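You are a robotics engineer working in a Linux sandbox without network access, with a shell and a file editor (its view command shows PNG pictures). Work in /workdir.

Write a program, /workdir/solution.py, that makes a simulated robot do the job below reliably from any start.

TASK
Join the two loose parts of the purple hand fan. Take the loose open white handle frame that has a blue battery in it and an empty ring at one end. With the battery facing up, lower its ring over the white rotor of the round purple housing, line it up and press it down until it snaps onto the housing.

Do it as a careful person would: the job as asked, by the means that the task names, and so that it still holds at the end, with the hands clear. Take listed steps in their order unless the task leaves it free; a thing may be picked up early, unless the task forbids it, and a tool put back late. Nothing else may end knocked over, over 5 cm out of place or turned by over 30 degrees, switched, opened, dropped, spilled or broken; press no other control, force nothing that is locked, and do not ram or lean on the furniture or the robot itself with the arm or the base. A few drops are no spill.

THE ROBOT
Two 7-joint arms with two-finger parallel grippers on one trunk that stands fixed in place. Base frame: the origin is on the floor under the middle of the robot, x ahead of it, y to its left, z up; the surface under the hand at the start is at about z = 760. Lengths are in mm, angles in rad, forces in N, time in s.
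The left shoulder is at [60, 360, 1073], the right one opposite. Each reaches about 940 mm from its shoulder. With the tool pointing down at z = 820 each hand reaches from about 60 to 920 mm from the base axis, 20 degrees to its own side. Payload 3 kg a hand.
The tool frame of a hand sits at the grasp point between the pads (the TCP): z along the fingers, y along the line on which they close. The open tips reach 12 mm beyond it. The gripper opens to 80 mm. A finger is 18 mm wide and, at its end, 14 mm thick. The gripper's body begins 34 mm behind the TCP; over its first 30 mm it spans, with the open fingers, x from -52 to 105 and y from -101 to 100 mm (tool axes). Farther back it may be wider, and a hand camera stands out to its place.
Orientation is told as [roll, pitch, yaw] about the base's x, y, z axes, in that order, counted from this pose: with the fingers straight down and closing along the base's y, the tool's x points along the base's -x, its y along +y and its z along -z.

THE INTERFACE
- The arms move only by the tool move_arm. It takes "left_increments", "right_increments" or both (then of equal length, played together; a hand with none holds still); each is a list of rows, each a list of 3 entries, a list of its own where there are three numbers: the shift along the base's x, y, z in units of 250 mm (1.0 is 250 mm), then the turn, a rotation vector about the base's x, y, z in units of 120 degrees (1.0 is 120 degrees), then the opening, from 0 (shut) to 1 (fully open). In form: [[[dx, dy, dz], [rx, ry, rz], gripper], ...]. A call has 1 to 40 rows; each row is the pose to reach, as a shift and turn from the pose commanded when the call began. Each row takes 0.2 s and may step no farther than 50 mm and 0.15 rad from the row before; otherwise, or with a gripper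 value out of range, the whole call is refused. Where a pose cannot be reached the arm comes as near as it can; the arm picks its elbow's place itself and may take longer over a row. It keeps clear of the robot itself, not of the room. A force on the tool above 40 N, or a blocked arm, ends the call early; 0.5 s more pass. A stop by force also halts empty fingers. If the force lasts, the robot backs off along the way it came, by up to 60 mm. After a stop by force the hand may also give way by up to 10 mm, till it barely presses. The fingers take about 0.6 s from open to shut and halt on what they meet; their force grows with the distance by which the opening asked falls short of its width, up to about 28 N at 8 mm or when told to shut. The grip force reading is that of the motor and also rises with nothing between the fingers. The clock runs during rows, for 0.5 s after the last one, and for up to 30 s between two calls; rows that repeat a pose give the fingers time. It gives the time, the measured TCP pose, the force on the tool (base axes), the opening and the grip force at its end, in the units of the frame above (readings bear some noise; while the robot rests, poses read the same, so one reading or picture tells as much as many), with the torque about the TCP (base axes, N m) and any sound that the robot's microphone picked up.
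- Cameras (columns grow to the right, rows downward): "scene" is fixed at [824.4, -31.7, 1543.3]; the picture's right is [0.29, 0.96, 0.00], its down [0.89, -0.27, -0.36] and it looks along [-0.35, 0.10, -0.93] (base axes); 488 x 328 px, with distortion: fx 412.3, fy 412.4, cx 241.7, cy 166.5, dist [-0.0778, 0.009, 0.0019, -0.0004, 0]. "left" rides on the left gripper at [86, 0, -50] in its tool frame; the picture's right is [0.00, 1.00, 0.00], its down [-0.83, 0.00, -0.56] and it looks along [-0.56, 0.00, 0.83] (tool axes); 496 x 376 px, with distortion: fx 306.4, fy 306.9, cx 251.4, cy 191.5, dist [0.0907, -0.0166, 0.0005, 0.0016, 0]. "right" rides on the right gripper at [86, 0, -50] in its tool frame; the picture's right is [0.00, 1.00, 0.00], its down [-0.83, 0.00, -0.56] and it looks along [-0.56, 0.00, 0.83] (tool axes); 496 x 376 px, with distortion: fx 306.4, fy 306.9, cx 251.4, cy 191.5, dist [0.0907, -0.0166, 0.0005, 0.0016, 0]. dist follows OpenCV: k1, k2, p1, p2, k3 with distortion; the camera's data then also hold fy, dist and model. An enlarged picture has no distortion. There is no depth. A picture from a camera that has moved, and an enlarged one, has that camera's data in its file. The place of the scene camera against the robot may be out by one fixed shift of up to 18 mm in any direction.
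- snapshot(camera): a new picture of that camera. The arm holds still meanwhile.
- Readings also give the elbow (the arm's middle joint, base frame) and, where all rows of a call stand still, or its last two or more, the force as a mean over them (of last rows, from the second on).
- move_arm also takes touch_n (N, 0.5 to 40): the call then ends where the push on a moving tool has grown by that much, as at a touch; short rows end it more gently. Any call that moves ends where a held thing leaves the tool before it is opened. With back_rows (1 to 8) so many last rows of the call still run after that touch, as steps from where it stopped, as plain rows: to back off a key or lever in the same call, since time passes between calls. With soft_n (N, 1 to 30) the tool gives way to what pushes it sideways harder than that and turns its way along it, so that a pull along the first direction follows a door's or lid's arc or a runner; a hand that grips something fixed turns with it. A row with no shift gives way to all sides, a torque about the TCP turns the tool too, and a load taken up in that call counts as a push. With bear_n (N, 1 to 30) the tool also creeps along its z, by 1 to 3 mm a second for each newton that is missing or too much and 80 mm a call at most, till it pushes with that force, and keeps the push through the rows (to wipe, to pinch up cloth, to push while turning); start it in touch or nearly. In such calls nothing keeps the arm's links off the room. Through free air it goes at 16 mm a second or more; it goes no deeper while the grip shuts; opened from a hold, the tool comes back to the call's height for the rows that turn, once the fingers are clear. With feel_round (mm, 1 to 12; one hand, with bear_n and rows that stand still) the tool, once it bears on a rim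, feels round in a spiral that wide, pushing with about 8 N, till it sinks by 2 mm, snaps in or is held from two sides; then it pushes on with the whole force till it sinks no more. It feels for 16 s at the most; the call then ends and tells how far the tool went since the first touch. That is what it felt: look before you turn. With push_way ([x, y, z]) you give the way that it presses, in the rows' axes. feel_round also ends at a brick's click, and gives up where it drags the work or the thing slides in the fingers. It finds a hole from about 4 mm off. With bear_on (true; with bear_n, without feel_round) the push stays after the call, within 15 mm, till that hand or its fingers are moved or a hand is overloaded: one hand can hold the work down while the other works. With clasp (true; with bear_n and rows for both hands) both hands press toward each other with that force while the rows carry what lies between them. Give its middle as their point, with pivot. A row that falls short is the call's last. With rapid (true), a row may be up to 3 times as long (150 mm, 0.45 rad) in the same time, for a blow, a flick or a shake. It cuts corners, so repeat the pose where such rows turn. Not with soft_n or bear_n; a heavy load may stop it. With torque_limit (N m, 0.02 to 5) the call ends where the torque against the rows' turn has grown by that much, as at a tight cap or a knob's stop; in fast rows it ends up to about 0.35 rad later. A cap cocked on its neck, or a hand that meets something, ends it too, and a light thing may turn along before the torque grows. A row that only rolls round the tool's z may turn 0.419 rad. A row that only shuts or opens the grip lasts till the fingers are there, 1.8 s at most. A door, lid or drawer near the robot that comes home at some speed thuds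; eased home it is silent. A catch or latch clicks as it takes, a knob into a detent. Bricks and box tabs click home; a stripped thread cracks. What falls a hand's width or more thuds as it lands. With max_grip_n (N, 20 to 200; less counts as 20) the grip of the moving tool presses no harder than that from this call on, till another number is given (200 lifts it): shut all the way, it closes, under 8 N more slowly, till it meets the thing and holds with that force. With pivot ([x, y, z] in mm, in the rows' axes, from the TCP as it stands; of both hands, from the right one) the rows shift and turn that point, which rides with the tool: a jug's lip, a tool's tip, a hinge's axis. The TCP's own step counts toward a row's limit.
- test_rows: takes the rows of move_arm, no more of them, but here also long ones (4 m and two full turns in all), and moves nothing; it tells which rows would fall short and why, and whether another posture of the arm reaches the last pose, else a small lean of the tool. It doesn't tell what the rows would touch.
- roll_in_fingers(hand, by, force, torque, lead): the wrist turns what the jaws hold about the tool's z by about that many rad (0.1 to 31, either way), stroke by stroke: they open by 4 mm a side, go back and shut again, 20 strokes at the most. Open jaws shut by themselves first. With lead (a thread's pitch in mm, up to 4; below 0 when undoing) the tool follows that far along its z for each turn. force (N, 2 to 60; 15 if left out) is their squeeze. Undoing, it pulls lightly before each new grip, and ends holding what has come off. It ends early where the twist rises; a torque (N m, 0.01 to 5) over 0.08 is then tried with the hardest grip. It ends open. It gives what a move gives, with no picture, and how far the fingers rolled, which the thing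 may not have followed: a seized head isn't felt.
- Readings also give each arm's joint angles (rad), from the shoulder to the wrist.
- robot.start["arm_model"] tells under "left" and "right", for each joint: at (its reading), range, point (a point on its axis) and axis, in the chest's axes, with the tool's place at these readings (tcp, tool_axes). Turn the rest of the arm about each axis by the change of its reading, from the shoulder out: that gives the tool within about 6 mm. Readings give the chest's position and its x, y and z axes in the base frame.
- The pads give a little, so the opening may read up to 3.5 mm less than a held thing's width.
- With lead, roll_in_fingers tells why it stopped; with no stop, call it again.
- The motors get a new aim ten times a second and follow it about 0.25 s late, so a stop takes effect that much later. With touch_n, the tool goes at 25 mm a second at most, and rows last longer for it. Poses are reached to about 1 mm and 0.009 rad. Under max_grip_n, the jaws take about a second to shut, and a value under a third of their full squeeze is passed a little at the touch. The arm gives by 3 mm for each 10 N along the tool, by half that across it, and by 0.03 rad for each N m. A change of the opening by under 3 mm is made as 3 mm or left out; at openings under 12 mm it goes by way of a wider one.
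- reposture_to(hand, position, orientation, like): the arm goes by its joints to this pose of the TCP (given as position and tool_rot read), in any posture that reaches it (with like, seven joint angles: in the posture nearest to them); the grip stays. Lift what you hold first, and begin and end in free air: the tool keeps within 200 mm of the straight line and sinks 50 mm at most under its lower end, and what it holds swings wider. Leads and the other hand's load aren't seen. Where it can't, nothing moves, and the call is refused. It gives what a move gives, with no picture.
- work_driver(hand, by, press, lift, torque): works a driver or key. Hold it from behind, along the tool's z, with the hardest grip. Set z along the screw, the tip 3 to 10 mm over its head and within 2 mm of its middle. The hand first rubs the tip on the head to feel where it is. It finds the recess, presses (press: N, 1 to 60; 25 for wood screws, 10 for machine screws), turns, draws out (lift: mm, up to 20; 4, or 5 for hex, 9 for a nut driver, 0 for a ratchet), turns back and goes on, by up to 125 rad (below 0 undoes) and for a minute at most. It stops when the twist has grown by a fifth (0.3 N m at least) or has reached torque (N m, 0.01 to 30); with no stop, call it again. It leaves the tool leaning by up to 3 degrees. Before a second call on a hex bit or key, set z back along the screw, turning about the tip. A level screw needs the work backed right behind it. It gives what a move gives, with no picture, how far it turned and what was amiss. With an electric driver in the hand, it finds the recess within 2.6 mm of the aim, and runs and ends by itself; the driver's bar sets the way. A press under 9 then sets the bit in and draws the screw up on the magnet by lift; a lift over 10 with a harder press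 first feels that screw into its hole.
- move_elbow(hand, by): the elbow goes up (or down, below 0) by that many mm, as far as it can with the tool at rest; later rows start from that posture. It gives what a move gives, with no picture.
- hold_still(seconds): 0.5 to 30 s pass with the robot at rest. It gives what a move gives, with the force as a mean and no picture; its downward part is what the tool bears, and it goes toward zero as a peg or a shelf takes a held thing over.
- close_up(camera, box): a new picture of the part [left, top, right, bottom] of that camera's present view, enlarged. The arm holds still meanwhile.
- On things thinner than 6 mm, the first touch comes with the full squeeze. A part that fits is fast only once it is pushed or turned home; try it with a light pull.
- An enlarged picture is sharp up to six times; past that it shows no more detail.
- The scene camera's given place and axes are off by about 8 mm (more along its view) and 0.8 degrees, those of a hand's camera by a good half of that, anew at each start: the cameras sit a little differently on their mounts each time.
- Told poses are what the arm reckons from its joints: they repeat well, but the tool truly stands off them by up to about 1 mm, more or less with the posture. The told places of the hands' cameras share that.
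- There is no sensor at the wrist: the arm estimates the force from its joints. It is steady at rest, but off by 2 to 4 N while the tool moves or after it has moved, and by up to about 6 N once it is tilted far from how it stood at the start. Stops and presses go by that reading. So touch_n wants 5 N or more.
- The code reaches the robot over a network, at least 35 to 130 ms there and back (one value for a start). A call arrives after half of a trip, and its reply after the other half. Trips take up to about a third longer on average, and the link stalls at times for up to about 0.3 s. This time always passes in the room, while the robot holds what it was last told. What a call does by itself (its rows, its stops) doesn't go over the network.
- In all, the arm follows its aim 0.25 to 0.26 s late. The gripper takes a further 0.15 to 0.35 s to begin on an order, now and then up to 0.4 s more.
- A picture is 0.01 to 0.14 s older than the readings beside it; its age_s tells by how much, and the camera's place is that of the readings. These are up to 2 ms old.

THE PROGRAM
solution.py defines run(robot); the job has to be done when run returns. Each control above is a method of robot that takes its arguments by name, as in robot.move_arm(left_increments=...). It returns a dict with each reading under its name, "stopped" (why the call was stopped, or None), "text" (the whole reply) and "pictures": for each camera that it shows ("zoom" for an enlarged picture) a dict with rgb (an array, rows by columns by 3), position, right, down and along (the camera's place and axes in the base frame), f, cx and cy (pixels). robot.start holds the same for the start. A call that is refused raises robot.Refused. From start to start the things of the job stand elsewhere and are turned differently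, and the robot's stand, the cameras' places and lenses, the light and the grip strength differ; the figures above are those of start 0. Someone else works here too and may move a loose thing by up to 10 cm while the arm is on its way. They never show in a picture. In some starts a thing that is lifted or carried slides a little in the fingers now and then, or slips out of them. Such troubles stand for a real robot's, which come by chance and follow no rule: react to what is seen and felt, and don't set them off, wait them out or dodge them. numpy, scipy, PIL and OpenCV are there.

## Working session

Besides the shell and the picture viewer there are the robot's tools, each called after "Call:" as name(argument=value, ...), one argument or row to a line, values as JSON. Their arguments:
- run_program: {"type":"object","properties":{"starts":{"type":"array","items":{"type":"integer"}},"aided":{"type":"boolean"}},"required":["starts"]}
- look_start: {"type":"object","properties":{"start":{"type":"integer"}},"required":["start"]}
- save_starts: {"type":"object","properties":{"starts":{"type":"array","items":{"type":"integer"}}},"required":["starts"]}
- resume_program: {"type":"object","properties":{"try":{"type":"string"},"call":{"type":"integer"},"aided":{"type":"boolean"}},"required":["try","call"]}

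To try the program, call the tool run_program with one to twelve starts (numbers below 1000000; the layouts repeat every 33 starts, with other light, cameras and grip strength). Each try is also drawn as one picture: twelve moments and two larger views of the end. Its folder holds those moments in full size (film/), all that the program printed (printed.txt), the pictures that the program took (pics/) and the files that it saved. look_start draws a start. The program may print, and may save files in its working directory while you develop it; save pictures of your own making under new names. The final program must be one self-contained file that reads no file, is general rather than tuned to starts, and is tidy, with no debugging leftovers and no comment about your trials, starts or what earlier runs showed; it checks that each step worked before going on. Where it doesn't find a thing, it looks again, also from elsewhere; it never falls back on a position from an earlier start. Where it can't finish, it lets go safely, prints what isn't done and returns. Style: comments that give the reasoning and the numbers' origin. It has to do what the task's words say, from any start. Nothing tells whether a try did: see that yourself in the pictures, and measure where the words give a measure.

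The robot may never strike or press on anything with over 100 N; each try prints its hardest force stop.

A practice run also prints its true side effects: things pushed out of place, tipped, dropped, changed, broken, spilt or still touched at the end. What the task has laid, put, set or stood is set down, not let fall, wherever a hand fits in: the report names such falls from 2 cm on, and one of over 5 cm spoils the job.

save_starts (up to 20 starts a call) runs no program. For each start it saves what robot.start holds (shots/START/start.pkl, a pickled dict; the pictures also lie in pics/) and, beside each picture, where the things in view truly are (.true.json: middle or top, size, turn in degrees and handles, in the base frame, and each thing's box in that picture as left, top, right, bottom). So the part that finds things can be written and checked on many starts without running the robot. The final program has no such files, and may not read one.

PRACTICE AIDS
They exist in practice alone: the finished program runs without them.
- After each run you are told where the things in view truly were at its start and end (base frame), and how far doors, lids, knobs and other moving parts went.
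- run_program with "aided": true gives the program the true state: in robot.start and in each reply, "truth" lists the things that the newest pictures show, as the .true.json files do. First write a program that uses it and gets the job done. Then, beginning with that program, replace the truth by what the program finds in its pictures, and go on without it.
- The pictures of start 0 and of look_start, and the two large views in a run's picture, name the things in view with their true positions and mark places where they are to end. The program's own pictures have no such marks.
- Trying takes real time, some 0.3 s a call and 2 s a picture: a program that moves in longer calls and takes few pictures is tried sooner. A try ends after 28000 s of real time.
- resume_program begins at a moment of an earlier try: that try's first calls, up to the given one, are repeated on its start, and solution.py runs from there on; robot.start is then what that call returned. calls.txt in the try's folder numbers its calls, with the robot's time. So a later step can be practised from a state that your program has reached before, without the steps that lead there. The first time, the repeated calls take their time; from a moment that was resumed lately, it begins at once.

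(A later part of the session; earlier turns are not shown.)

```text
truly, parts that move: fan rotor turns from 0 (shut) to 360 (open) degrees: 0 at the start, -0.1 to 0 on the way, -0.1 at the end; fan rotor turns from 0 (shut) to 360 (open) degrees: 0 at the start, 0 to 0 on the way, 0 at the end; fan button slides from 0 (shut) to 1 (open) mm: -0 at the start, -0 to -0 on the way, -0 at the end; fan rotor turns from 0 (shut) to 360 (open) degrees: -0 at the start, -0 to -0 on the way, -0 at the end; long carton flap turns from 0 (shut) to 180 (open) degrees: 215.6 at the start, 215.6 to 215.6 on the way, 215.6 at the end; fan rotor turns from 0 (shut) to 360 (open) degrees: -0.1 at the start, -0.1 to -0.1 on the way, -0.1 at the end; fan rotor turns from 0 (shut) to 360 (open) degrees: -0.1 at the start, -0.6 to -0.1 on the way, -0.6 at the end; fan rotor turns from 0 (shut) to 360 (open) degrees: -0.5 at the start, -0.5 to -0.5 on the way, -0.5 at the end
The frame is snapped onto the housing.

start 261: the program ran to its end; ended at 153 s after 68 calls; force stops 0; side effects: none; picture: runs/079_start261/film.png
truly, at the start (base frame, mm): motor housing middle [767.0, -110.0, 773.0], turned -56.0 degrees; small screw middle [585.0, -414.0, 761.0], turned 16.0 degrees; square hanging loop middle [699.0, -226.0, 761.0], turned 159.0 degrees; small screw middle [592.0, -438.0, 761.0], turned 36.0 degrees; small screw middle [576.0, -445.0, 761.0], turned -159.0 degrees; small screw middle [600.0, -442.0, 761.0], turned -109.0 degrees; small screw middle [596.0, -444.0, 761.0], turned -123.0 degrees; small screw middle [588.0, -451.0, 761.0], turned -118.0 degrees; small screw middle [594.0, -453.0, 761.0], turned 50.0 degrees; small screw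 middle [575.0, -459.0, 761.0], turned 36.0 degrees; small screw middle [601.0, -451.0, 761.0], turned 71.0 degrees; small screw middle [606.0, -452.0, 761.0], turned 28.0 degrees; small screw middle [589.0, -462.0, 761.0], turned 115.0 degrees; small screw middle [598.0, -458.0, 761.0], turned -23.0 degrees; small screw middle [608.0, -458.0, 761.0], turned 142.0 degrees; small screw middle [598.0, -463.0, 761.0], turned 150.0 degrees
truly, at the end (base frame, mm): motor housing middle [769.0, -109.0, 776.0], turned -55.0 degrees; driver lever middle [519.0, -514.0, 802.0], turned to -0.0 degrees (shut 0.0, open 7.0); driver bit middle [610.0, -559.0, 778.0], turned to 0.0 degrees (shut 0.0, open 360.0); electric screwdriver middle [511.0, -510.0, 778.0], turned -116.0 degrees; small screw middle [586.0, -471.0, 761.0], turned -162.0 degrees; small screw middle [595.0, -472.0, 761.0], turned 126.0 degrees; small screw middle [603.0, -471.0, 761.0], turned -166.0 degrees; small screw middle [596.0, -466.0, 761.0], turned -26.0 degrees; small screw middle [589.0, -462.0, 761.0], turned 115.0 degrees; small screw middle [598.0, -463.0, 761.0], turned 150.0 degrees; small screw middle [616.0, -469.0, 761.0], turned 81.0 degrees; small screw middle [575.0, -459.0, 761.0], turned 36.0 degrees; small screw middle [609.0, -464.0, 761.0], turned -6.0 degrees; small screw middle [598.0, -458.0, 761.0], turned -23.0 degrees; small screw middle [608.0, -458.0, 761.0], turned 142.0 degrees; small screw middle [588.0, -451.0, 761.0], turned -118.0 degrees
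truly, parts that move: fan rotor turns from 0 (shut) to 360 (open) degrees: 0 at the start, 0 to 0 on the way, -0 at the end; fan rotor turns from 0 (shut) to 360 (open) degrees: -0 at the start, -0 to -0 on the way, -0 at the end; fan button slides from 0 (shut) to 1 (open) mm: -0 at the start, -0 to -0 on the way, -0 at the end; fan rotor turns from 0 (shut) to 360 (open) degrees: 0 at the start, 0 to 0.2 on the way, 0.2 at the end; long carton flap turns from 0 (shut) to 180 (open) degrees: 215.6 at the start, 215.6 to 215.6 on the way, 215.6 at the end; outer carton flap turns from 0 (shut) to 180 (open) degrees: 213.6 at the start, 213.6 to 213.6 on the way, 213.6 at the end; fan rotor turns from 0 (shut) to 360 (open) degrees: 0.1 at the start, 0.1 to 0.1 on the way, 0.1 at the end; fan rotor turns from 0 (shut) to 360 (open) degrees: 0 at the start, 0 to 0 on the way, 0 at the end
The frame is snapped onto the housing.

start 262: the program ran to its end; ended at 149 s after 65 calls; force stops 0; side effects: none; picture: runs/079_start262/film.png
truly, at the start (base frame, mm): motor housing middle [580.0, -165.0, 773.0], turned 59.0 degrees; fan rotor middle [580.0, -165.0, 793.0], turned to 0.0 degrees (shut 0.0, open 360.0); small screw middle [515.0, -414.0, 761.0], turned 16.0 degrees; cooling plate middle [579.0, -211.0, 762.0], turned -7.0 degrees; cooling plate lead middle [579.0, -197.0, 765.0]; small screw middle [521.0, -438.0, 761.0], turned 36.0 degrees; small screw middle [505.0, -445.0, 761.0], turned -159.0 degrees; small screw middle [529.0, -442.0, 761.0], turned -109.0 degrees; small screw middle [525.0, -444.0, 761.0], turned -123.0 degrees; small screw middle [518.0, -451.0, 761.0], turned -118.0 degrees; small screw middle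 [530.0, -451.0, 761.0], turned 71.0 degrees; small screw middle [523.0, -453.0, 761.0], turned 50.0 degrees; small screw middle [536.0, -452.0, 761.0], turned 28.0 degrees; motor lead middle [618.0, -180.0, 775.0]; square hanging loop middle [629.0, -226.0, 761.0], turned 159.0 degrees; small screw middle [504.0, -459.0, 761.0], turned 36.0 degrees
truly, at the end (base frame, mm): motor housing middle [580.0, -165.0, 776.0], turned 59.0 degrees; driver bit middle [539.0, -559.0, 778.0], turned to 0.0 degrees (shut 0.0, open 360.0); driver lever middle [448.0, -514.0, 802.0], turned to -0.0 degrees (shut 0.0, open 7.0); small screw middle [556.0, -489.0, 761.0], turned -149.0 degrees; small screw middle [556.0, -482.0, 761.0], turned 141.0 degrees; small screw middle [562.0, -472.0, 761.0], turned -124.0 degrees; small screw middle [554.0, -468.0, 761.0], turned 91.0 degrees; small screw middle [545.0, -469.0, 761.0], turned 81.0 degrees; small screw middle [538.0, -464.0, 761.0], turned -6.0 degrees; small screw middle [552.0, -456.0, 761.0], turned -94.0 degrees; small screw middle [544.0, -457.0, 761.0], turned -67.0 degrees; electric screwdriver middle [440.0, -510.0, 778.0], turned -116.0 degrees; screw tray middle [670.0, -408.0, 773.0], turned -129.0 degrees; air speed tester middle [492.0, -786.0, 778.0], turned -135.0 degrees; vane wheel middle [560.0, -800.0, 783.0], turned to 0.0 degrees (shut 0.0, open 360.0); rear shell middle [299.0, -615.0, 793.0], turned -131.0 degrees
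truly, parts that move: fan rotor turns from 0 (shut) to 360 (open) degrees: 0 at the start, 0 to 0.8 on the way, 0.8 at the end; fan button slides from 0 (shut) to 1 (open) mm: -0 at the start, -0 to -0 on the way, -0 at the end; fan rotor turns from 0 (shut) to 360 (open) degrees: 0 at the start, 0 to 0 on the way, 0 at the end; fan rotor turns from 0 (shut) to 360 (open) degrees: -0 at the start, -0 to -0 on the way, -0 at the end; long carton flap turns from 0 (shut) to 180 (open) degrees: 215.6 at the start, 215.6 to 215.6 on the way, 215.6 at the end; driver lever turns from 0 (shut) to 7 (open) degrees: -0 at the start, -0 to -0 on the way, -0 at the end; direction slide slides from 0 (shut) to 6 (open) mm: 0 at the start, 0 to 0 on the way, 0 at the end; driver bit turns from 0 (shut) to 360 (open) degrees: 0 at the start, 0 to 0 on the way, 0 at the end
The frame is snapped onto the housing.

start 263: the program ran to its end; ended at 83 s after 47 calls; force stops 0; side effects: none; picture: runs/079_start263/film.png
truly, at the start (base frame, mm): motor housing middle [494.0, 279.0, 773.0], turned -18.0 degrees; battery cell middle [466.0, 520.0, 772.0], turned -90.0 degrees; handle frame middle [501.0, 520.0, 771.0], turned -90.0 degrees; motor lead middle [489.0, 238.0, 775.0]; motor plug middle [500.0, 218.0, 763.0], turned -30.0 degrees; fan rotor middle [494.0, 279.0, 793.0], turned to 0.0 degrees (shut 0.0, open 360.0); round hanging loop middle [620.0, 461.0, 769.0], turned -70.0 degrees; square hanging loop middle [555.0, 234.0, 761.0], turned -156.0 degrees; cooling plate lead middle [463.0, 271.0, 766.0]; cooling plate middle [449.0, 269.0, 762.0], turned -84.0 degrees; direction slide middle [572.0, -117.0, 799.0], slid to 0.0 (shut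 0.0, open 6.0); driver lever middle [631.0, -97.0, 802.0], turned to -0.0 degrees (shut 0.0, open 7.0); electric screwdriver middle [622.0, -100.0, 778.0], turned -71.0 degrees; handle frame middle [702.0, 491.0, 781.0], turned -70.0 degrees; rear shell middle [702.0, 491.0, 793.0], turned -70.0 degrees; screw tray middle [712.0, 135.0, 773.0], turned -84.0 degrees
truly, at the end (base frame, mm): motor housing middle [493.0, 277.0, 776.0], turned -16.0 degrees; rear shell middle [599.0, -548.0, 779.0], turned -92.0 degrees; fan rotor middle [636.0, -470.0, 796.0], turned to 0.0 degrees (shut 0.0, open 360.0); packed fan box middle [575.0, -655.0, 799.0], turned -90.0 degrees; motor lead middle [602.0, -473.0, 787.0]; fan button middle [601.0, -489.0, 780.0], slid to -0.0 (shut 0.0, open 1.0); motor plug middle [593.0, -465.0, 784.0], turned -88.0 degrees; battery cell middle [551.0, -473.0, 777.0], turned -88.0 degrees; handle frame middle [586.0, -472.0, 781.0], turned -88.0 degrees; rear shell middle [702.0, 491.0, 793.0], turned -70.0 degrees; open hand fan middle [638.0, -470.0, 776.0], turned -88.0 degrees; round hanging loop middle [620.0, 461.0, 769.0], turned -70.0 degrees; handle frame middle [702.0, 491.0, 781.0], turned -70.0 degrees; rear shell middle [586.0, -367.0, 793.0], turned -93.0 degrees; fan rotor middle [749.0, 508.0, 796.0], turned to -0.0 degrees (shut 0.0, open 360.0); fan button middle [599.0, -385.0, 780.0], slid to -0.0 (shut 0.0, open 1.0)
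truly, parts that move: fan rotor turns from 0 (shut) to 360 (open) degrees: 0 at the start, -0.4 to 0 on the way, -0.4 at the end; direction slide slides from 0 (shut) to 6 (open) mm: 0 at the start, 0 to 0 on the way, 0 at the end; driver lever turns from 0 (shut) to 7 (open) degrees: -0 at the start, -0 to -0 on the way, -0 at the end; fan rotor turns from 0 (shut) to 360 (open) degrees: 0 at the start, 0 to 0 on the way, 0 at the end; fan rotor turns from 0 (shut) to 360 (open) degrees: -0 at the start, -0 to -0 on the way, -0 at the end; fan button slides from 0 (shut) to 1 (open) mm: -0 at the start, -0 to -0 on the way, -0 at the end; fan rotor turns from 0 (shut) to 360 (open) degrees: -0.4 at the start, -0.4 to -0.4 on the way, -0.4 at the end; fan rotor turns from 0 (shut) to 360 (open) degrees: 0 at the start, 0 to 0 on the way, 0 at the end
The frame is snapped onto the housing.

start 170: the program ran to its end; ended at 138 s after 62 calls; force stops 0; side effects: none; picture: runs/079_start170/film.png
truly, at the start (base frame, mm): motor housing middle [690.0, -170.0, 773.0], turned 32.0 degrees; small screw middle [550.0, -450.0, 761.0], turned 16.0 degrees; small screw middle [541.0, -480.0, 761.0], turned -159.0 degrees; small screw middle [565.0, -477.0, 761.0], turned -109.0 degrees; small screw middle [553.0, -486.0, 761.0], turned -118.0 degrees; small screw middle [559.0, -488.0, 761.0], turned 50.0 degrees; small screw middle [540.0, -494.0, 761.0], turned 36.0 degrees; driver lever middle [484.0, -550.0, 802.0], turned to -0.0 degrees (shut 0.0, open 7.0); small screw middle [553.0, -497.0, 761.0], turned 115.0 degrees; small screw middle [562.0, -494.0, 761.0], turned -23.0 degrees; small screw middle [563.0, -498.0, 761.0],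 turned 150.0 degrees; small screw middle [561.0, -501.0, 761.0], turned -26.0 degrees; small screw middle [588.0, -492.0, 761.0], turned -94.0 degrees; small screw middle [574.0, -499.0, 761.0], turned -6.0 degrees; small screw middle [559.0, -507.0, 761.0], turned 126.0 degrees; electric screwdriver middle [475.0, -546.0, 778.0], turned -116.0 degrees
truly, at the end (base frame, mm): motor housing middle [691.0, -171.0, 776.0], turned 33.0 degrees; driver lever middle [484.0, -550.0, 802.0], turned to -0.0 degrees (shut 0.0, open 7.0); driver bit middle [574.0, -595.0, 778.0], turned to 0.0 degrees (shut 0.0, open 360.0); small screw middle [567.0, -507.0, 761.0], turned -166.0 degrees; small screw middle [559.0, -507.0, 761.0], turned 126.0 degrees; electric screwdriver middle [475.0, -546.0, 778.0], turned -116.0 degrees; small screw middle [550.0, -507.0, 761.0], turned -162.0 degrees; small screw middle [563.0, -498.0, 761.0], turned 150.0 degrees; small screw middle [573.0, -494.0, 761.0], turned 142.0 degrees; small screw middle [562.0, -494.0, 761.0], turned -23.0 degrees; small screw middle [553.0, -497.0, 761.0], turned 115.0 degrees; small screw middle [588.0, -492.0, 761.0], turned -94.0 degrees; small screw middle [571.0, -487.0, 761.0], turned 28.0 degrees; small screw middle [559.0, -488.0, 761.0], turned 50.0 degrees; small screw middle [566.0, -487.0, 761.0], turned 71.0 degrees; small screw middle [540.0, -494.0, 761.0], turned 36.0 degrees
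truly, parts that move: driver lever turns from 0 (shut) to 7 (open) degrees: -0 at the start, -0 to -0 on the way, -0 at the end; fan rotor turns from 0 (shut) to 360 (open) degrees: 0 at the start, 0 to 0 on the way, 0 at the end; fan button slides from 0 (shut) to 1 (open) mm: -0 at the start, -0 to -0 on the way, -0 at the end; fan rotor turns from 0 (shut) to 360 (open) degrees: -0 at the start, -0 to -0 on the way, -0 at the end; fan rotor turns from 0 (shut) to 360 (open) degrees: 0 at the start, 0 to 0.2 on the way, 0 at the end; long carton flap turns from 0 (shut) to 180 (open) degrees: 215.6 at the start, 215.6 to 215.6 on the way, 215.6 at the end; outer carton flap turns from 0 (shut) to 180 (open) degrees: 213.6 at the start, 213.6 to 213.6 on the way, 213.6 at the end; fan rotor turns from 0 (shut) to 360 (open) degrees: 0.2 at the start, 0.2 to 0.2 on the way, 0.2 at the end
The frame is snapped onto the housing.

start 171: the program ran to its end; ended at 109 s after 57 calls; force stops 0; side effects: none; picture: runs/079_start171/film.png
truly, at the start (base frame, mm): motor housing middle [723.0, -104.0, 773.0], turned 73.0 degrees; square hanging loop middle [593.0, -262.0, 761.0], turned 159.0 degrees; screw tray middle [634.0, -443.0, 773.0], turned -129.0 degrees; small screw middle [479.0, -450.0, 761.0], turned 16.0 degrees; small screw middle [486.0, -473.0, 761.0], turned 36.0 degrees; small screw middle [494.0, -477.0, 761.0], turned -109.0 degrees; small screw middle [490.0, -479.0, 761.0], turned -123.0 degrees; small screw middle [500.0, -487.0, 761.0], turned 28.0 degrees; small screw middle [495.0, -487.0, 761.0], turned 71.0 degrees; small screw middle [517.0, -492.0, 761.0], turned -94.0 degrees; small screw middle [509.0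, -493.0, 761.0], turned -67.0 degrees; small screw middle [488.0, -488.0, 761.0], turned 50.0 degrees; small screw middle [502.0, -494.0, 761.0], turned 142.0 degrees; small screw middle [482.0, -486.0, 761.0], turned -118.0 degrees; screw tray middle [709.0, -396.0, 773.0], turned -131.0 degrees; small screw middle [491.0, -494.0, 761.0], turned -23.0 degrees
truly, at the end (base frame, mm): motor housing middle [718.0, -93.0, 776.0], turned 83.0 degrees; driver bit middle [504.0, -595.0, 778.0], turned to 0.0 degrees (shut 0.0, open 360.0); small screw middle [521.0, -524.0, 761.0], turned -149.0 degrees; small screw middle [521.0, -517.0, 761.0], turned 141.0 degrees; small screw middle [526.0, -507.0, 761.0], turned -124.0 degrees; small screw middle [519.0, -503.0, 761.0], turned 91.0 degrees; driver lever middle [413.0, -550.0, 802.0], turned to -0.0 degrees (shut 0.0, open 7.0); screw tray middle [634.0, -443.0, 773.0], turned -129.0 degrees; electric screwdriver middle [405.0, -546.0, 778.0], turned -116.0 degrees; screw tray middle [709.0, -396.0, 773.0], turned -131.0 degrees; air speed tester middle [457.0, -821.0, 778.0], turned -135.0 degrees; rear shell middle [698.0, 587.0, 663.0], turned 135.0 degrees; vane wheel middle [525.0, -836.0, 783.0], turned to 0.0 degrees (shut 0.0, open 360.0); square hanging loop middle [593.0, -262.0, 761.0], turned 159.0 degrees; rear shell middle [772.0, 516.0, 663.0], turned 135.0 degrees; rear shell middle [748.0, 563.0, 663.0], turned -45.0 degrees
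truly, parts that move: fan rotor turns from 0 (shut) to 360 (open) degrees: 0 at the start, 0 to 0 on the way, 0 at the end; fan button slides from 0 (shut) to 1 (open) mm: -0 at the start, -0 to -0 on the way, -0 at the end; fan rotor turns from 0 (shut) to 360 (open) degrees: -0 at the start, -0 to -0 on the way, -0 at the end; fan rotor turns from 0 (shut) to 360 (open) degrees: -0 at the start, -0.5 to -0 on the way, -0.5 at the end; fan rotor turns from 0 (shut) to 360 (open) degrees: -0 at the start, -0 to -0 on the way, -0 at the end; fan rotor turns from 0 (shut) to 360 (open) degrees: -0.4 at the start, -0.4 to -0.4 on the way, -0.4 at the end; driver bit turns from 0 (shut) to 360 (open) degrees: 0 at the start, 0 to 0 on the way, 0 at the end; driver lever turns from 0 (shut) to 7 (open) degrees: -0 at the start, -0 to -0 on the way, -0 at the end
The frame is snapped onto the housing.
```

View /workdir/runs/079_start255/film.png

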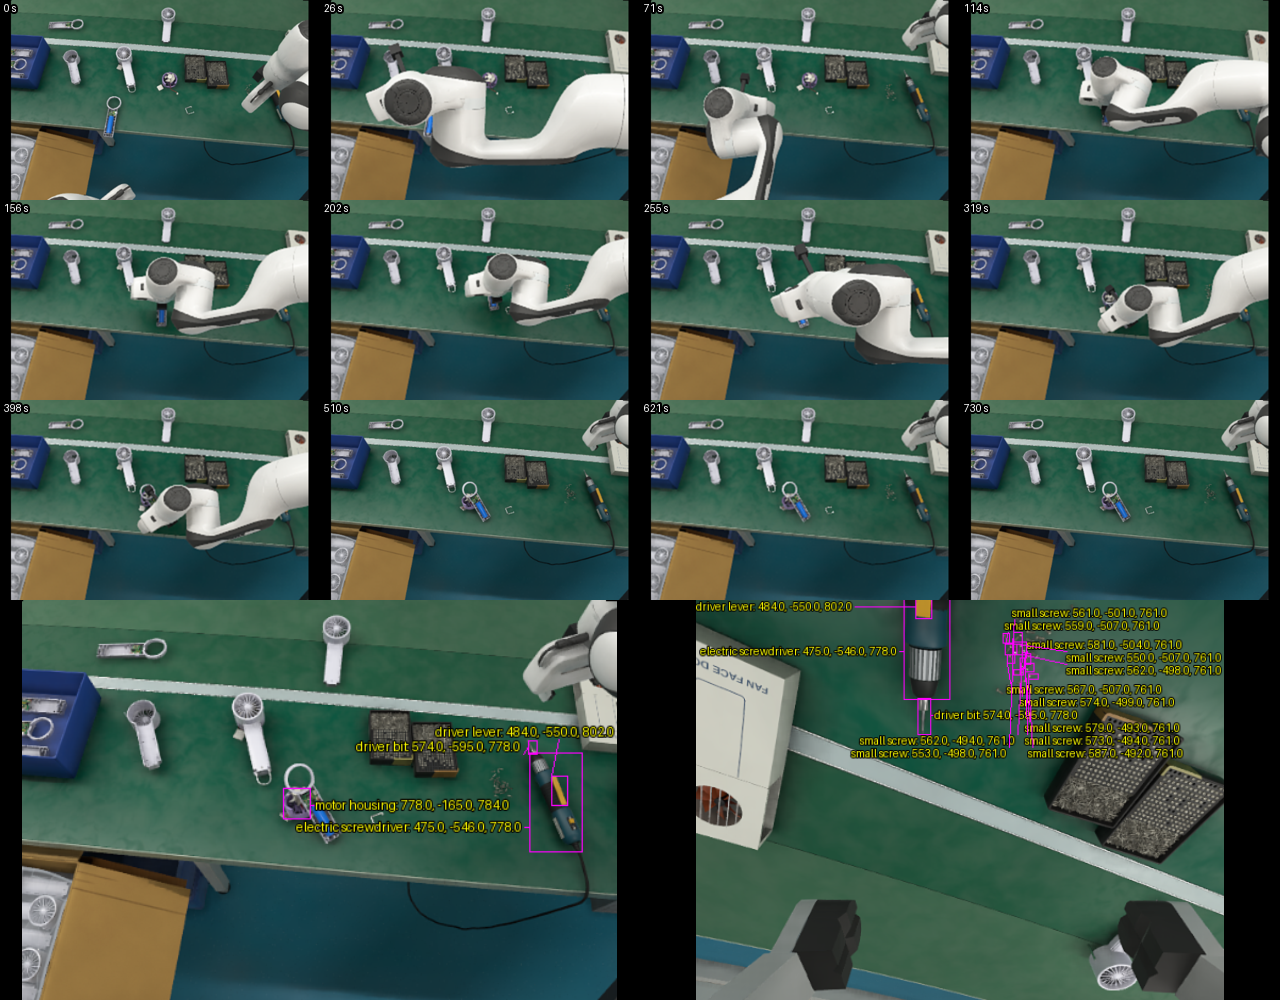

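```bash
cd /workdir; ls runs/079_start255/pics | grep png | head -75 | tr '\n' ' '; echo; sed -n 1,150p runs/079_start255/calls.txt | sed 's/ s move_arm/m/; s/ s snapshot/S/; s/ s close_up/Z/' | tr '\n' ';'
```

```text
000_left.png 000_right.png 000_scene.png 004_right.png 006_right.png 008_right.png 011_zoom.png 015_zoom.png 018_right.png 020_right.png 022_right.png 025_right.png 027_right.png 029_right.png 036_left.png 039_left.png 057_right.png 068_right.png 070_right.png 072_right.png 074_right.png 077_right.png 079_right.png 081_right.png 083_zoom.png 086_zoom.png 088_right.png 090_right.png 092_right.png 095_right.png 102_right.png 108_right.png 113_right.png 121_right.png 123_right.png 125_right.png 127_right.png 132_right.png 134_right.png 142_right.png 144_right.png 147_right.png 149_right.png 161_right.png 163_right.png 165_right.png 167_right.png 179_right.png 181_right.png 183_right.png 185_right.png 195_right.png 197_right.png 199_right.png 201_right.png 212_right.png 214_right.png 216_right.png 220_right.png 231_right.png 233_right.png 235_right.png 237_right.png 248_right.png 250_right.png 252_right.png 254_right.png 265_right.png 267_right.png 269_right.png 271_right.png 274_right.png 276_right.png 278_zoom.png 281_scene.png 
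1 3.2m;2 7.3m;3 7.4S;4 8.7m;5 8.8S;6 10.1m;7 10.1S;8 12.4m;9 12.5Z;10 18.6m;11 20.8m;12 20.8Z;13 25.5m;14 25.6S;15 26.7m;16 26.8S;17 27.9m;18 28.0S;19 37.9m;20 38.0S;21 39.1m;22 39.2S;23 40.5m;24 40.5S;25 58.0m;26 60.4m;27 65.0m;28 67.3m;29 67.4S;30 71.0m;31 71.0S;32 79.0m;33 80.0m;34 81.7m;35 83.6m;36 86.8m;37 88.8m;38 90.8m;39 92.5m;40 97.2m;41 101.7m;42 106.3m;43 107.8m;44 107.9S;45 109.7m;46 110.6m;47 112.3m;48 114.3m;49 116.9m;50 118.4m;51 120.2m;52 122.3m;53 122.3S;54 123.5m;55 123.5S;56 124.7m;57 124.7S;58 126.7m;59 126.7S;60 133.8m;61 133.8S;62 135.0m;63 135.0S;64 136.3m;65 136.4S;66 138.8m;67 138.8Z;68 143.3m;69 143.4Z;70 145.8m;71 145.9S;72 147.2m;73 147.2S;74 148.5m;75 148.6S;76 156.5m;77 156.5S;78 158.9m;79 159.9m;80 161.6m;81 163.6m;82 167.1m;83 167.1S;84 168.4m;85 170.1m;86 171.3m;87 172.2m;88 174.2m;89 174.2S;90 176.0m;91 177.7m;92 179.5m;93 179.6S;94 181.7m;95 183.1m;96 186.7m;97 188.3m;98 189.6m;99 191.7m;100 191.8S;101 192.9m;102 193.0S;103 194.1m;104 194.2S;105 196.2m;106 196.2S;107 201.6m;108 204.6m;109 206.7m;110 206.8S;111 208.3m;112 208.4S;113 211.1m;114 216.9m;115 219.6m;116 221.6m;117 223.3m;118 225.8m;119 225.8S;120 227.8m;121 227.8S;122 229.1m;123 229.2S;124 231.6m;125 231.7S;126 236.6m;127 239.5m;128 241.7m;129 245.1m;130 247.8m;131 249.8m;132 251.5m;133 253.9m;134 254.8 s move_elbow;135 254.8S;136 256.8m;137 256.8S;138 258.7m;139 258.8S;140 260.5m;141 260.6S;142 265.1m;143 266.3 s move_elbow;144 269.3m;145 271.2m;146 274.2m;147 277.2m;148 279.9m;149 281.6m;150 284.1m;
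```

```bash
cd /workdir && python - <<'E'
import cv2,numpy as np
t=[]
for p in ['095','102','108','113','127','132','134','142','149']:
    im=cv2.imread(f'runs/079_start255/pics/{p}_right.png'); cv2.putText(im,p,(5,22),0,0.7,(0,255,255),2); t.append(im)
cv2.imwrite('dev/m.png',np.vstack([np.hstack(t[i:i+3]) for i in (0,3,6)]))
E
```

```text
(no output)
```

View /workdir/dev/m.png

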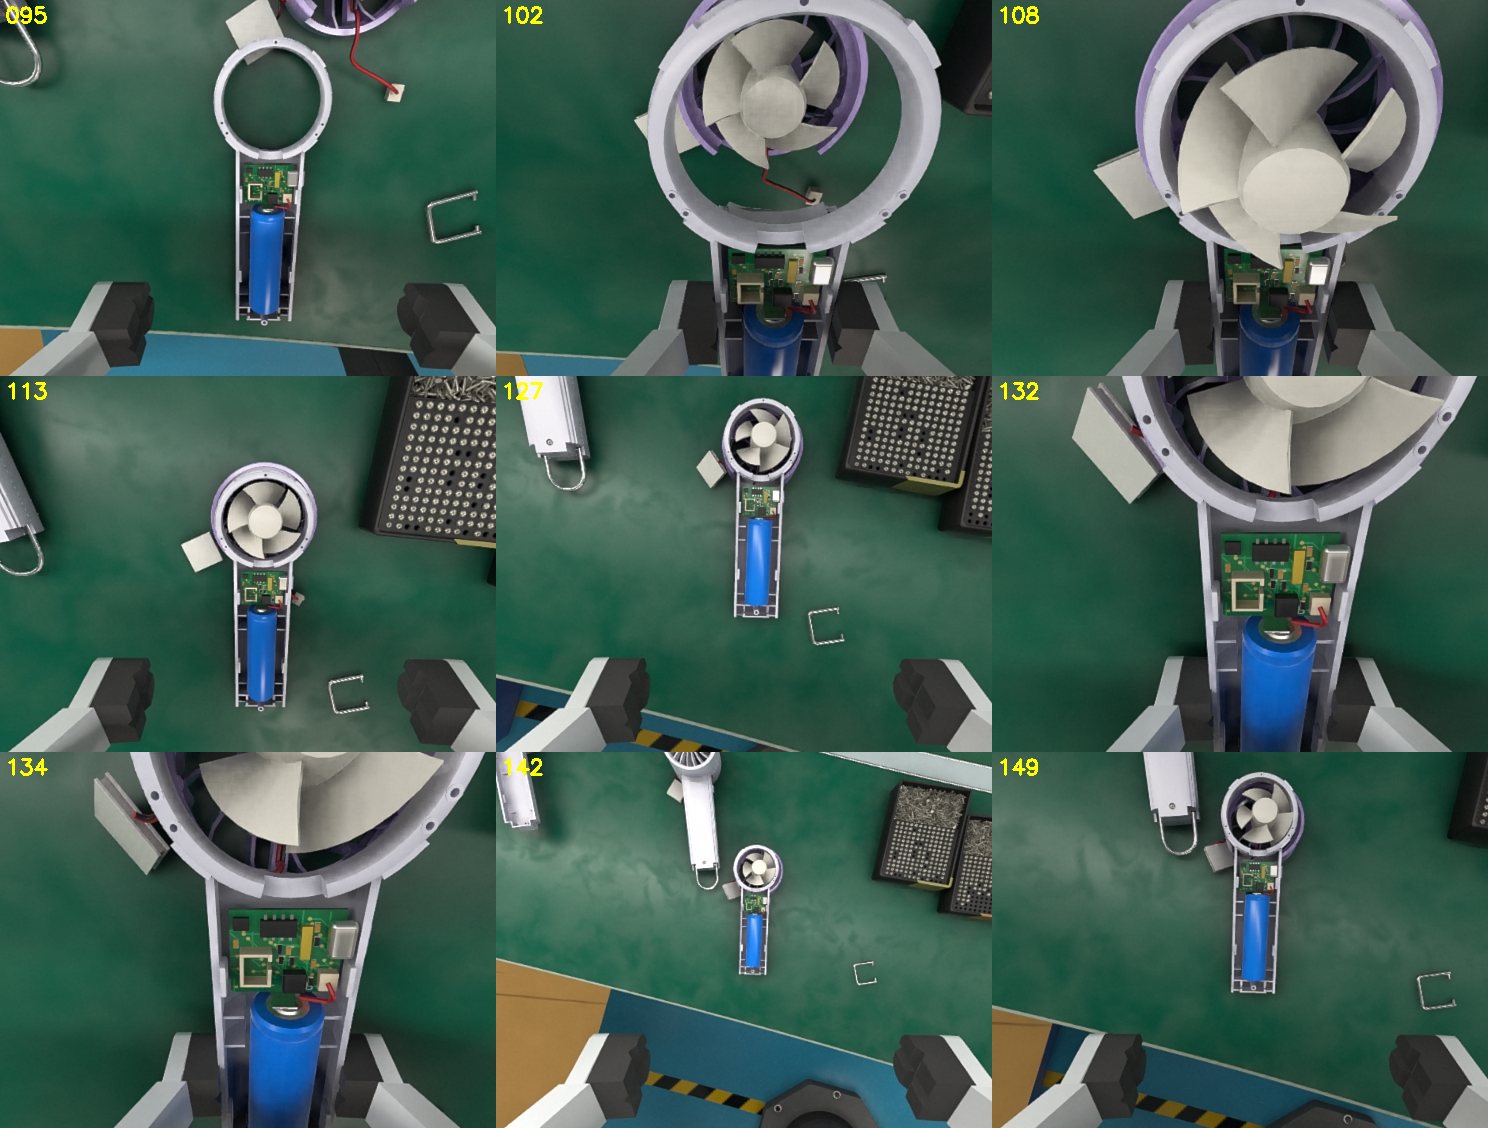

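```bash
cd /workdir && cat dev/src/p3*.py | sed -n '1,/^class Mounts/p'; cat dev/lib.py; cat runs/079_start255/pics/108_right.json
```

```text
# ------------------------------------------------------------------- fitting outlines closely
# Both parts have narrow, level top faces that are lighter than what lies beside them. An edge
# model has rows (point, outward), where outward leads from such a face across its edge.

def arc_edge(r, z, outward, *spans):
    """Arcs given in degrees from the part's x axis, on both of its sides."""
    angles = RAD(np.concatenate([np.arange(a, b, 3.) for a, b in spans]))
    angles = np.r_[angles, -angles]
    return np.stack([circle(r, z, angles), circle(outward, 0, angles)], 1)


def side_edge(xs, y, z, outward):
    """Lines along the part's x axis, on both of its sides."""
    return np.array([[[x, side * y, z], [0, side * outward, 0]] for x in xs for side in (1, -1)], float)


RIM_EDGES = np.concatenate([arc_edge(RIM_IN, RIM_Z, -1, (44, 180)), arc_edge(RIM_OUT, RIM_Z, 1, (44, 180))])
NOTCH_EDGES = np.array([[r * way(side * NOTCH_HALF) + RIM_Z * UP, way(side * (NOTCH_HALF - np.pi / 2))]
                        for r in np.linspace(RIM_IN + 0.6, RIM_OUT - 0.4, 6) for side in (1, -1)])
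RING_EDGES = np.concatenate([arc_edge(RING_IN, RING_Z, -1, (22, 180)),
                             arc_edge(RING_STEP, RING_Z, 1, (18, 34), (80, 122), (152, 176)),
                             arc_edge(RING_OUT, RING_Z, 1, (44, 54), (129, 143))])
WALL_XS = np.r_[28:42:3, 52:95:3]              # clips widen the walls between these stretches
FRAME_EDGES = np.concatenate([arc_edge(RING_IN, RING_Z, -1, (22, 180)), side_edge(WALL_XS, WALL_OUT, WALL_Z, 1),
                              side_edge(WALL_XS, WALL_IN, WALL_Z, -1)])
LEDGE_EDGES = arc_edge(RING_OUT, LEDGE_Z, 1, (60, 180))

Fit = namedtuple("Fit", "pose share count")   # share of the count of visible points that fit


def nudge(pose, step, pivot):
    """The pose shifted by step[:3] and turned by step[3:] about pivot, all in its own axes."""
    R = Rotation.from_rotvec(step[3:6]).as_matrix()
    return chain(pose, Pose(step[:3] + pivot - R @ pivot, R))


def lightness(view, sigma):
    """Red plus blue: high on white and on purple, low on the green mat."""
    return cv2.GaussianBlur(view.rgb[..., 0] + view.rgb[..., 2], (0, 0), sigma) + 20


def pixels_per_mm(view, point):
    return view.focal[0] / view.depth(point)


def edge_contrast(view, light, places, points, outward):
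    """With the points set at each of the places: how much lighter it is just inside than outside."""
    def read(some):
        inside, outside = (view.project(some[:, None] + points + k * outward) for k in (-0.9, 0.9))
        a, b = view.sample(light, inside), view.sample(light, outside)
        seen = np.minimum(view.sample(view.clear, inside), view.sample(view.clear, outside)) > 0.99
        return np.clip((a - b) / (a + b + 1), -0.15, 0.15) * seen
    return np.concatenate([read(places[k:k + 200]) for k in range(0, len(places), 200)])     # to spare memory


def search_pose(view, edges, pose, spans):
    """The best of all shifts (up to spans[:3]) and turns (spans[3:]) about the top face."""
    edges = edges[::max(1, len(edges) // 90) | 1]
    pivot = edges[0, 0] * UP
    light = lightness(view, 0.4 * pixels_per_mm(view, place(pose, pivot)) + 0.3)
    strides = (1.0, 1.0, 2.0, RAD(3), RAD(3), RAD(1))
    ticks = [np.linspace(-s, s, 2 * int(np.ceil(s / d)) + 1) for s, d in zip(spans, strides)]
    shifts = block(*ticks[:3]) @ pose.R.T
    best = (-np.inf, pose)
    for angles in block(*ticks[3:]):
        turned = nudge(pose, np.r_[0, 0, 0, angles], pivot)
        contrast = edge_contrast(view, light, shifts, place(turned, edges[:, 0]), edges[:, 1] @ turned.R.T)
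        score = contrast.sum(1) - np.abs(angles).sum() / 5
        if score.max() > best[0]:
            best = (score.max(), Pose(turned.p + shifts[score.argmax()], turned.R))
    return best[1]


def find_edges(view, light, pose, edges, reach):
    """Per model point: its pixel, the edge's normal, how far off the real edge is, and if found."""
    points, outward = place(pose, edges[:, 0]), edges[:, 1] @ pose.R.T
    pixels = view.project(points)
    tangent = view.project(points + 0.1 * np.cross(pose.R[:, 2], outward)) - pixels
    tangent /= np.linalg.norm(tangent, axis=1, keepdims=True) + 1e-9
    normal = tangent[:, ::-1] * [-1, 1]               # seen from above, this points outward
    offsets = np.linspace(-reach - 1, reach + 1, 8 * int(reach + 1) + 1)
    spacing = offsets[1] - offsets[0]
    line = pixels[:, None] + offsets[:, None] * normal[:, None]
    profile = sum(view.sample(light, line + k * tangent[:, None]) for k in (-1, 0, 1))
    drop = -ndimage.gaussian_filter1d(profile, 0.4 / spacing, 1, order=1) / spacing
    drop /= profile.max(1, keepdims=True) + 1
    is_peak = (drop[:, 1:-1] >= drop[:, :-2]) & (drop[:, 1:-1] > drop[:, 2:])
    k = np.argmax(is_peak * drop[:, 1:-1] * np.exp(-(offsets[1:-1] / reach) ** 2), 1) + 1
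    rows = np.arange(len(k))
    before, at, after = drop[rows, k - 1], drop[rows, k], drop[rows, k + 1]
    offset = offsets[k] + spacing * np.clip((before - after) / (2 * (before - 2 * at + after) - 1e-9), -1, 1)
    return pixels, normal, offset, is_peak[rows, k - 1] & (at > 0.012)


def fit_pose(view, edges, pose, spread, expected=None):
    """Robust least squares on the edges; spread is how far the pose may be from the expected."""
    pivot = edges[0, 0] * UP
    expected = expected or pose
    scale = pixels_per_mm(view, place(pose, pivot))
    light = lightness(view, max(0.6, 0.15 * scale))
    points, outward = place(pose, edges[:, 0]), edges[:, 1] @ pose.R.T
    edges = edges[view.sees(points - outward) & view.sees(points + 1.5 * outward)]
    if len(edges) < 30:
        return Fit(pose, 0., len(edges))
    off = chain(inverse(expected), pose)
    # The seventh unknown: by how many pixels light faces look wider than they are.
    step = np.r_[place(off, pivot) - pivot, Rotation.from_matrix(off.R).as_rotvec(), 0]
    stiffness = np.diag(1 / np.square([*spread, 0.4]))
    for reach in (1.2, 1.0, 0.7, 0.5, 0.4, 0.4):
        reach = max(reach * scale, 1.5)
        pose = nudge(expected, step, pivot)
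        pixels, normal, offset, found = find_edges(view, light, pose, edges, reach)
        slopes = np.array([np.sum((view.project(place(nudge(expected, step + 1e-4 * d, pivot), edges[:, 0]))
                                   - pixels) * normal, 1) / 1e-4 + d[6] for d in np.eye(7)]).T
        offset -= step[6]
        change = np.zeros(7)
        for _ in range(4):
            miss = offset - slopes @ change
            # Neighbouring points err alike, so each counts as if it were 0.6 mm uncertain.
            weight = found / (1 + (2.5 * miss / reach) ** 2) / (0.6 * scale) ** 2
            change = np.linalg.solve(slopes.T * weight @ slopes + stiffness,
                                     slopes.T * weight @ offset - stiffness @ step)
        step = step + change
    fitting = found & (np.abs(offset - slopes @ change) < max(0.25 * scale, 0.7))
    return Fit(nudge(expected, step, pivot), fitting.mean(), len(edges))


def past_rotor(view, housing, edges):
    """The edges that the rotor does not hide from this camera."""
    eye = place(inverse(housing), view.camera.p)
    points = edges[:, 0]
    free = np.ones(len(edges), bool)
    # Toward its top the blades are narrow and mostly leave the view free.
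    for z, radius in np.linspace((RIM_Z, ROTOR_R + 2), (ROTOR_Z, ROTOR_R - 5), 5):
        crossing = points + (eye - points) * ((z - points[:, 2]) / (eye[2] - points[:, 2]))[:, None]
        free &= np.hypot(crossing[:, 0], crossing[:, 1]) > radius
    return edges[free]


def search_notch(view, guess, shift):
    """From straight above: the place and turn at which the rim fits, and the sill in its notch."""
    light = lightness(view, 0.4 * pixels_per_mm(view, guess.p) + 0.3)
    angles = RAD(np.arange(0, 360, 4))
    across = np.arange(-shift - 2, shift + 2.5)
    places = guess.p + block(across, across, np.arange(-shift, shift + 1, 2))
    outer, inner, sill = (edge_contrast(view, light, places, circle(r, z, angles), circle(out, 0, angles))
                          for r, z, out in ((RIM_OUT, RIM_Z, 1), (RIM_IN, RIM_Z, -1), (RIM_OUT, SILL_Z, 1)))
    rim = outer + inner / 2
    width = int(2 * NOTCH_HALF / angles[1]) | 1
    score = rim.sum(1, keepdims=True) + width * ndimage.uniform_filter1d(sill - rim, width, 1, mode="wrap")
    at, k = np.unravel_index(score.argmax(), score.shape)
    return Pose(places[at], turn("z", angles[k]))


def fit_housing(view, guess, shift, from_above=False):
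    """The standing housing, up to shift from the guess; None if it is not there.

    The notch shows well only from straight above; seen from elsewhere, the guess keeps its turn.
    """
    if from_above:
        pose = search_notch(view, guess, shift)
    else:
        pose = search_pose(view, past_rotor(view, guess, RIM_EDGES), guess, (shift + 2, shift + 2, shift, 0, 0, 0))
    edges, spread = past_rotor(view, pose, RIM_EDGES), (shift, shift, shift, 0.003, 0.003, 0.05)
    pose = fit_pose(view, edges, pose, spread, Pose(guess.p, pose.R)).pose
    if from_above:
        pose = search_pose(view, NOTCH_EDGES, pose, (0, 0, 0, 0, 0, RAD(8)))
        edges = np.concatenate([edges, NOTCH_EDGES])
    fit = fit_pose(view, edges, pose, spread, Pose(guess.p, pose.R))
    return fit if fit.share > 0.62 and fit.count > 45 else None


def fit_frame(view, guess, shift, tilt, edges=None):
    """The frame, up to shift and tilt from the guess; None if it is not there."""
    if edges is None:
        # The ledge round the ring is its outline, except where its side faces the camera.
        sight = unit(place(inverse(guess), view.camera.p))
        edges = np.concatenate([FRAME_EDGES, LEDGE_EDGES[LEDGE_EDGES[:, 1] @ sight < 0.2]])
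    pose = search_pose(view, edges, guess, (shift + 2, shift + 2, shift, 0, tilt, RAD(3)))
    fit = fit_pose(view, edges, pose, (shift, shift, shift, 0.003 + tilt / 2, 0.003 + tilt, 0.05), guess)
    return fit if fit.share > 0.5 and fit.count > 80 else None


def fit_held_frame(view, guess):
    """The ring in front of the camera. The jaws let it slide and tip, but not roll or swing."""
    spread = (5, 3, 5, 0.01, 0.1, 0.01)
    fit = fit_pose(view, RING_EDGES, guess, spread)
    for spans in ((4, 3, 4, 0, RAD(3), 0), (12, 1, 24, 0, RAD(21), 0)):
        if fit.share < 0.75:
            other = fit_pose(view, RING_EDGES, search_pose(view, RING_EDGES, guess, spans), spread)
            fit = max(fit, other, key=lambda f: f.share * f.count)
    return fit if fit.share > 0.45 and fit.count > 55 else None      # the rotor may hide half of it


class Mounts:
import json,glob,os,sys,numpy as np,cv2
for f in sorted(glob.glob('/workdir/dev/src/p[1-6]_*.py')): exec(open(f).read())
np.set_printoptions(precision=2,suppress=True,linewidth=200)
def load(path):
    c=json.load(open(path+'.json')); c['rgb']=cv2.imread(path+'.png')[...,::-1].copy()
    for k in ('position','right','down','along','dist'):
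        if k in c: c[k]=np.array(c[k],float)
    return c
MOUNT_R=np.array([[0,1,0],[-.8277,0,-.5613],[-.5613,0,.8277]]).T
def tool_of(v):
    R=v.told.R@MOUNT_R.T; return Pose(v.told.p-R@[86,0,-50],R)
def draw(v,pose,edges,S=2,col=(0,0,255),im=None):
    if im is None:
        im=cv2.resize((v.rgb[...,::-1]*(0.4+0.6*v.clear[...,None])).astype('u1'),None,fx=S,fy=S,interpolation=cv2.INTER_CUBIC)
    for p in v.project(place(pose,edges[:,0])): cv2.circle(im,tuple(np.round((p+.5)*S-.5).astype(int).tolist()),1 if S>1 else 0,col,-1)
    return im
def mont(ims,cols,out='/workdir/dev/m.png'):
    ims=[cv2.resize(i,ims[0].shape[1::-1]) for i in ims]; ims+=[ims[0]*0]*(-len(ims)%cols); cv2.imwrite(out,np.vstack([np.hstack(ims[i:i+cols]) for i in range(0,len(ims),cols)]))
def show(P): return np.r_[P.p,np.degrees(Rotation.from_matrix(P.R).as_euler('xyz'))]
import pickle
def unview(d):
    v=View.__new__(View); v.__dict__.update(d); v.rgb=d['rgb'].astype('f4'); v.clear=d['clear'].astype('f4'); v.told=Pose(*d['told']); v.camera=Pose(*d['camera']); return v
def runlog(n):
    return pickle.load(open(glob.glob(('/workdir/runs/%03d_*/log.pkl'%n if isinstance(n,int) else '/workdir/runs/%03d_start%s/log.pkl'%(int(n.split('.')[0]),n.split('.')[1])))[0],'rb'))
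from collections import namedtuple
Survey = namedtuple("Survey", "middle views parts")
class FakeRobot:
    def __init__(s,n): s.start=pickle.load(open('/workdir/shots/%d/start.pkl'%n,'rb'))
def unplan(e):
    _,sv,table,h,f,home=e
    return [[unview(x) for x in vs] for vs in sv],table,Pose(*h),f and Pose(*f),Pose(*home)
def mapim(M,sv,h,f,S=2,box=(450,1050,-600,600)):
    rgb=np.zeros(M.grid.shape,'f4')
    for s in sv:
        a,k=s[0].lay_flat(M.grid); rgb[k]=a[k]
    hm=cv2.applyColorMap(np.clip(M.heights*3.5,0,255).astype('u1'),cv2.COLORMAP_JET)
    hm[(M.heights<7)]=60; hm[(M.heights<7)&M.bare]=(0,110,0); hm[(M.inside==0)&(M.heights<7)]=0
    ph=M.parts(h,f)>0; hm[ph&~ndimage.binary_erosion(ph)]=255
    r0,c0=M.cells(np.array([box[0],box[2],0.])); r1,c1=M.cells(np.array([box[1],box[3],0.]))
    cr=lambda a: cv2.resize(np.ascontiguousarray(a[r0:r1,c0:c1].transpose(1,0,2)),None,fx=S,fy=S,interpolation=cv2.INTER_NEAREST)
    return np.vstack([cr(rgb[...,::-1].astype('u1')),cr(hm)])
{"position": [830.2, -299.7, 840.7], "right": [-0.5631, -0.8264, -0.002], "down": [-0.6844, 0.4649, 0.5616], "along": [-0.4632, 0.3176, -0.8274], "f": 306.4, "cx": 251.4, "cy": 191.5, "fy": 306.9, "dist": [0.0907, -0.0166, 0.0005, 0.0016, 0], "model": "radial", "age_s": 0.051}
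```

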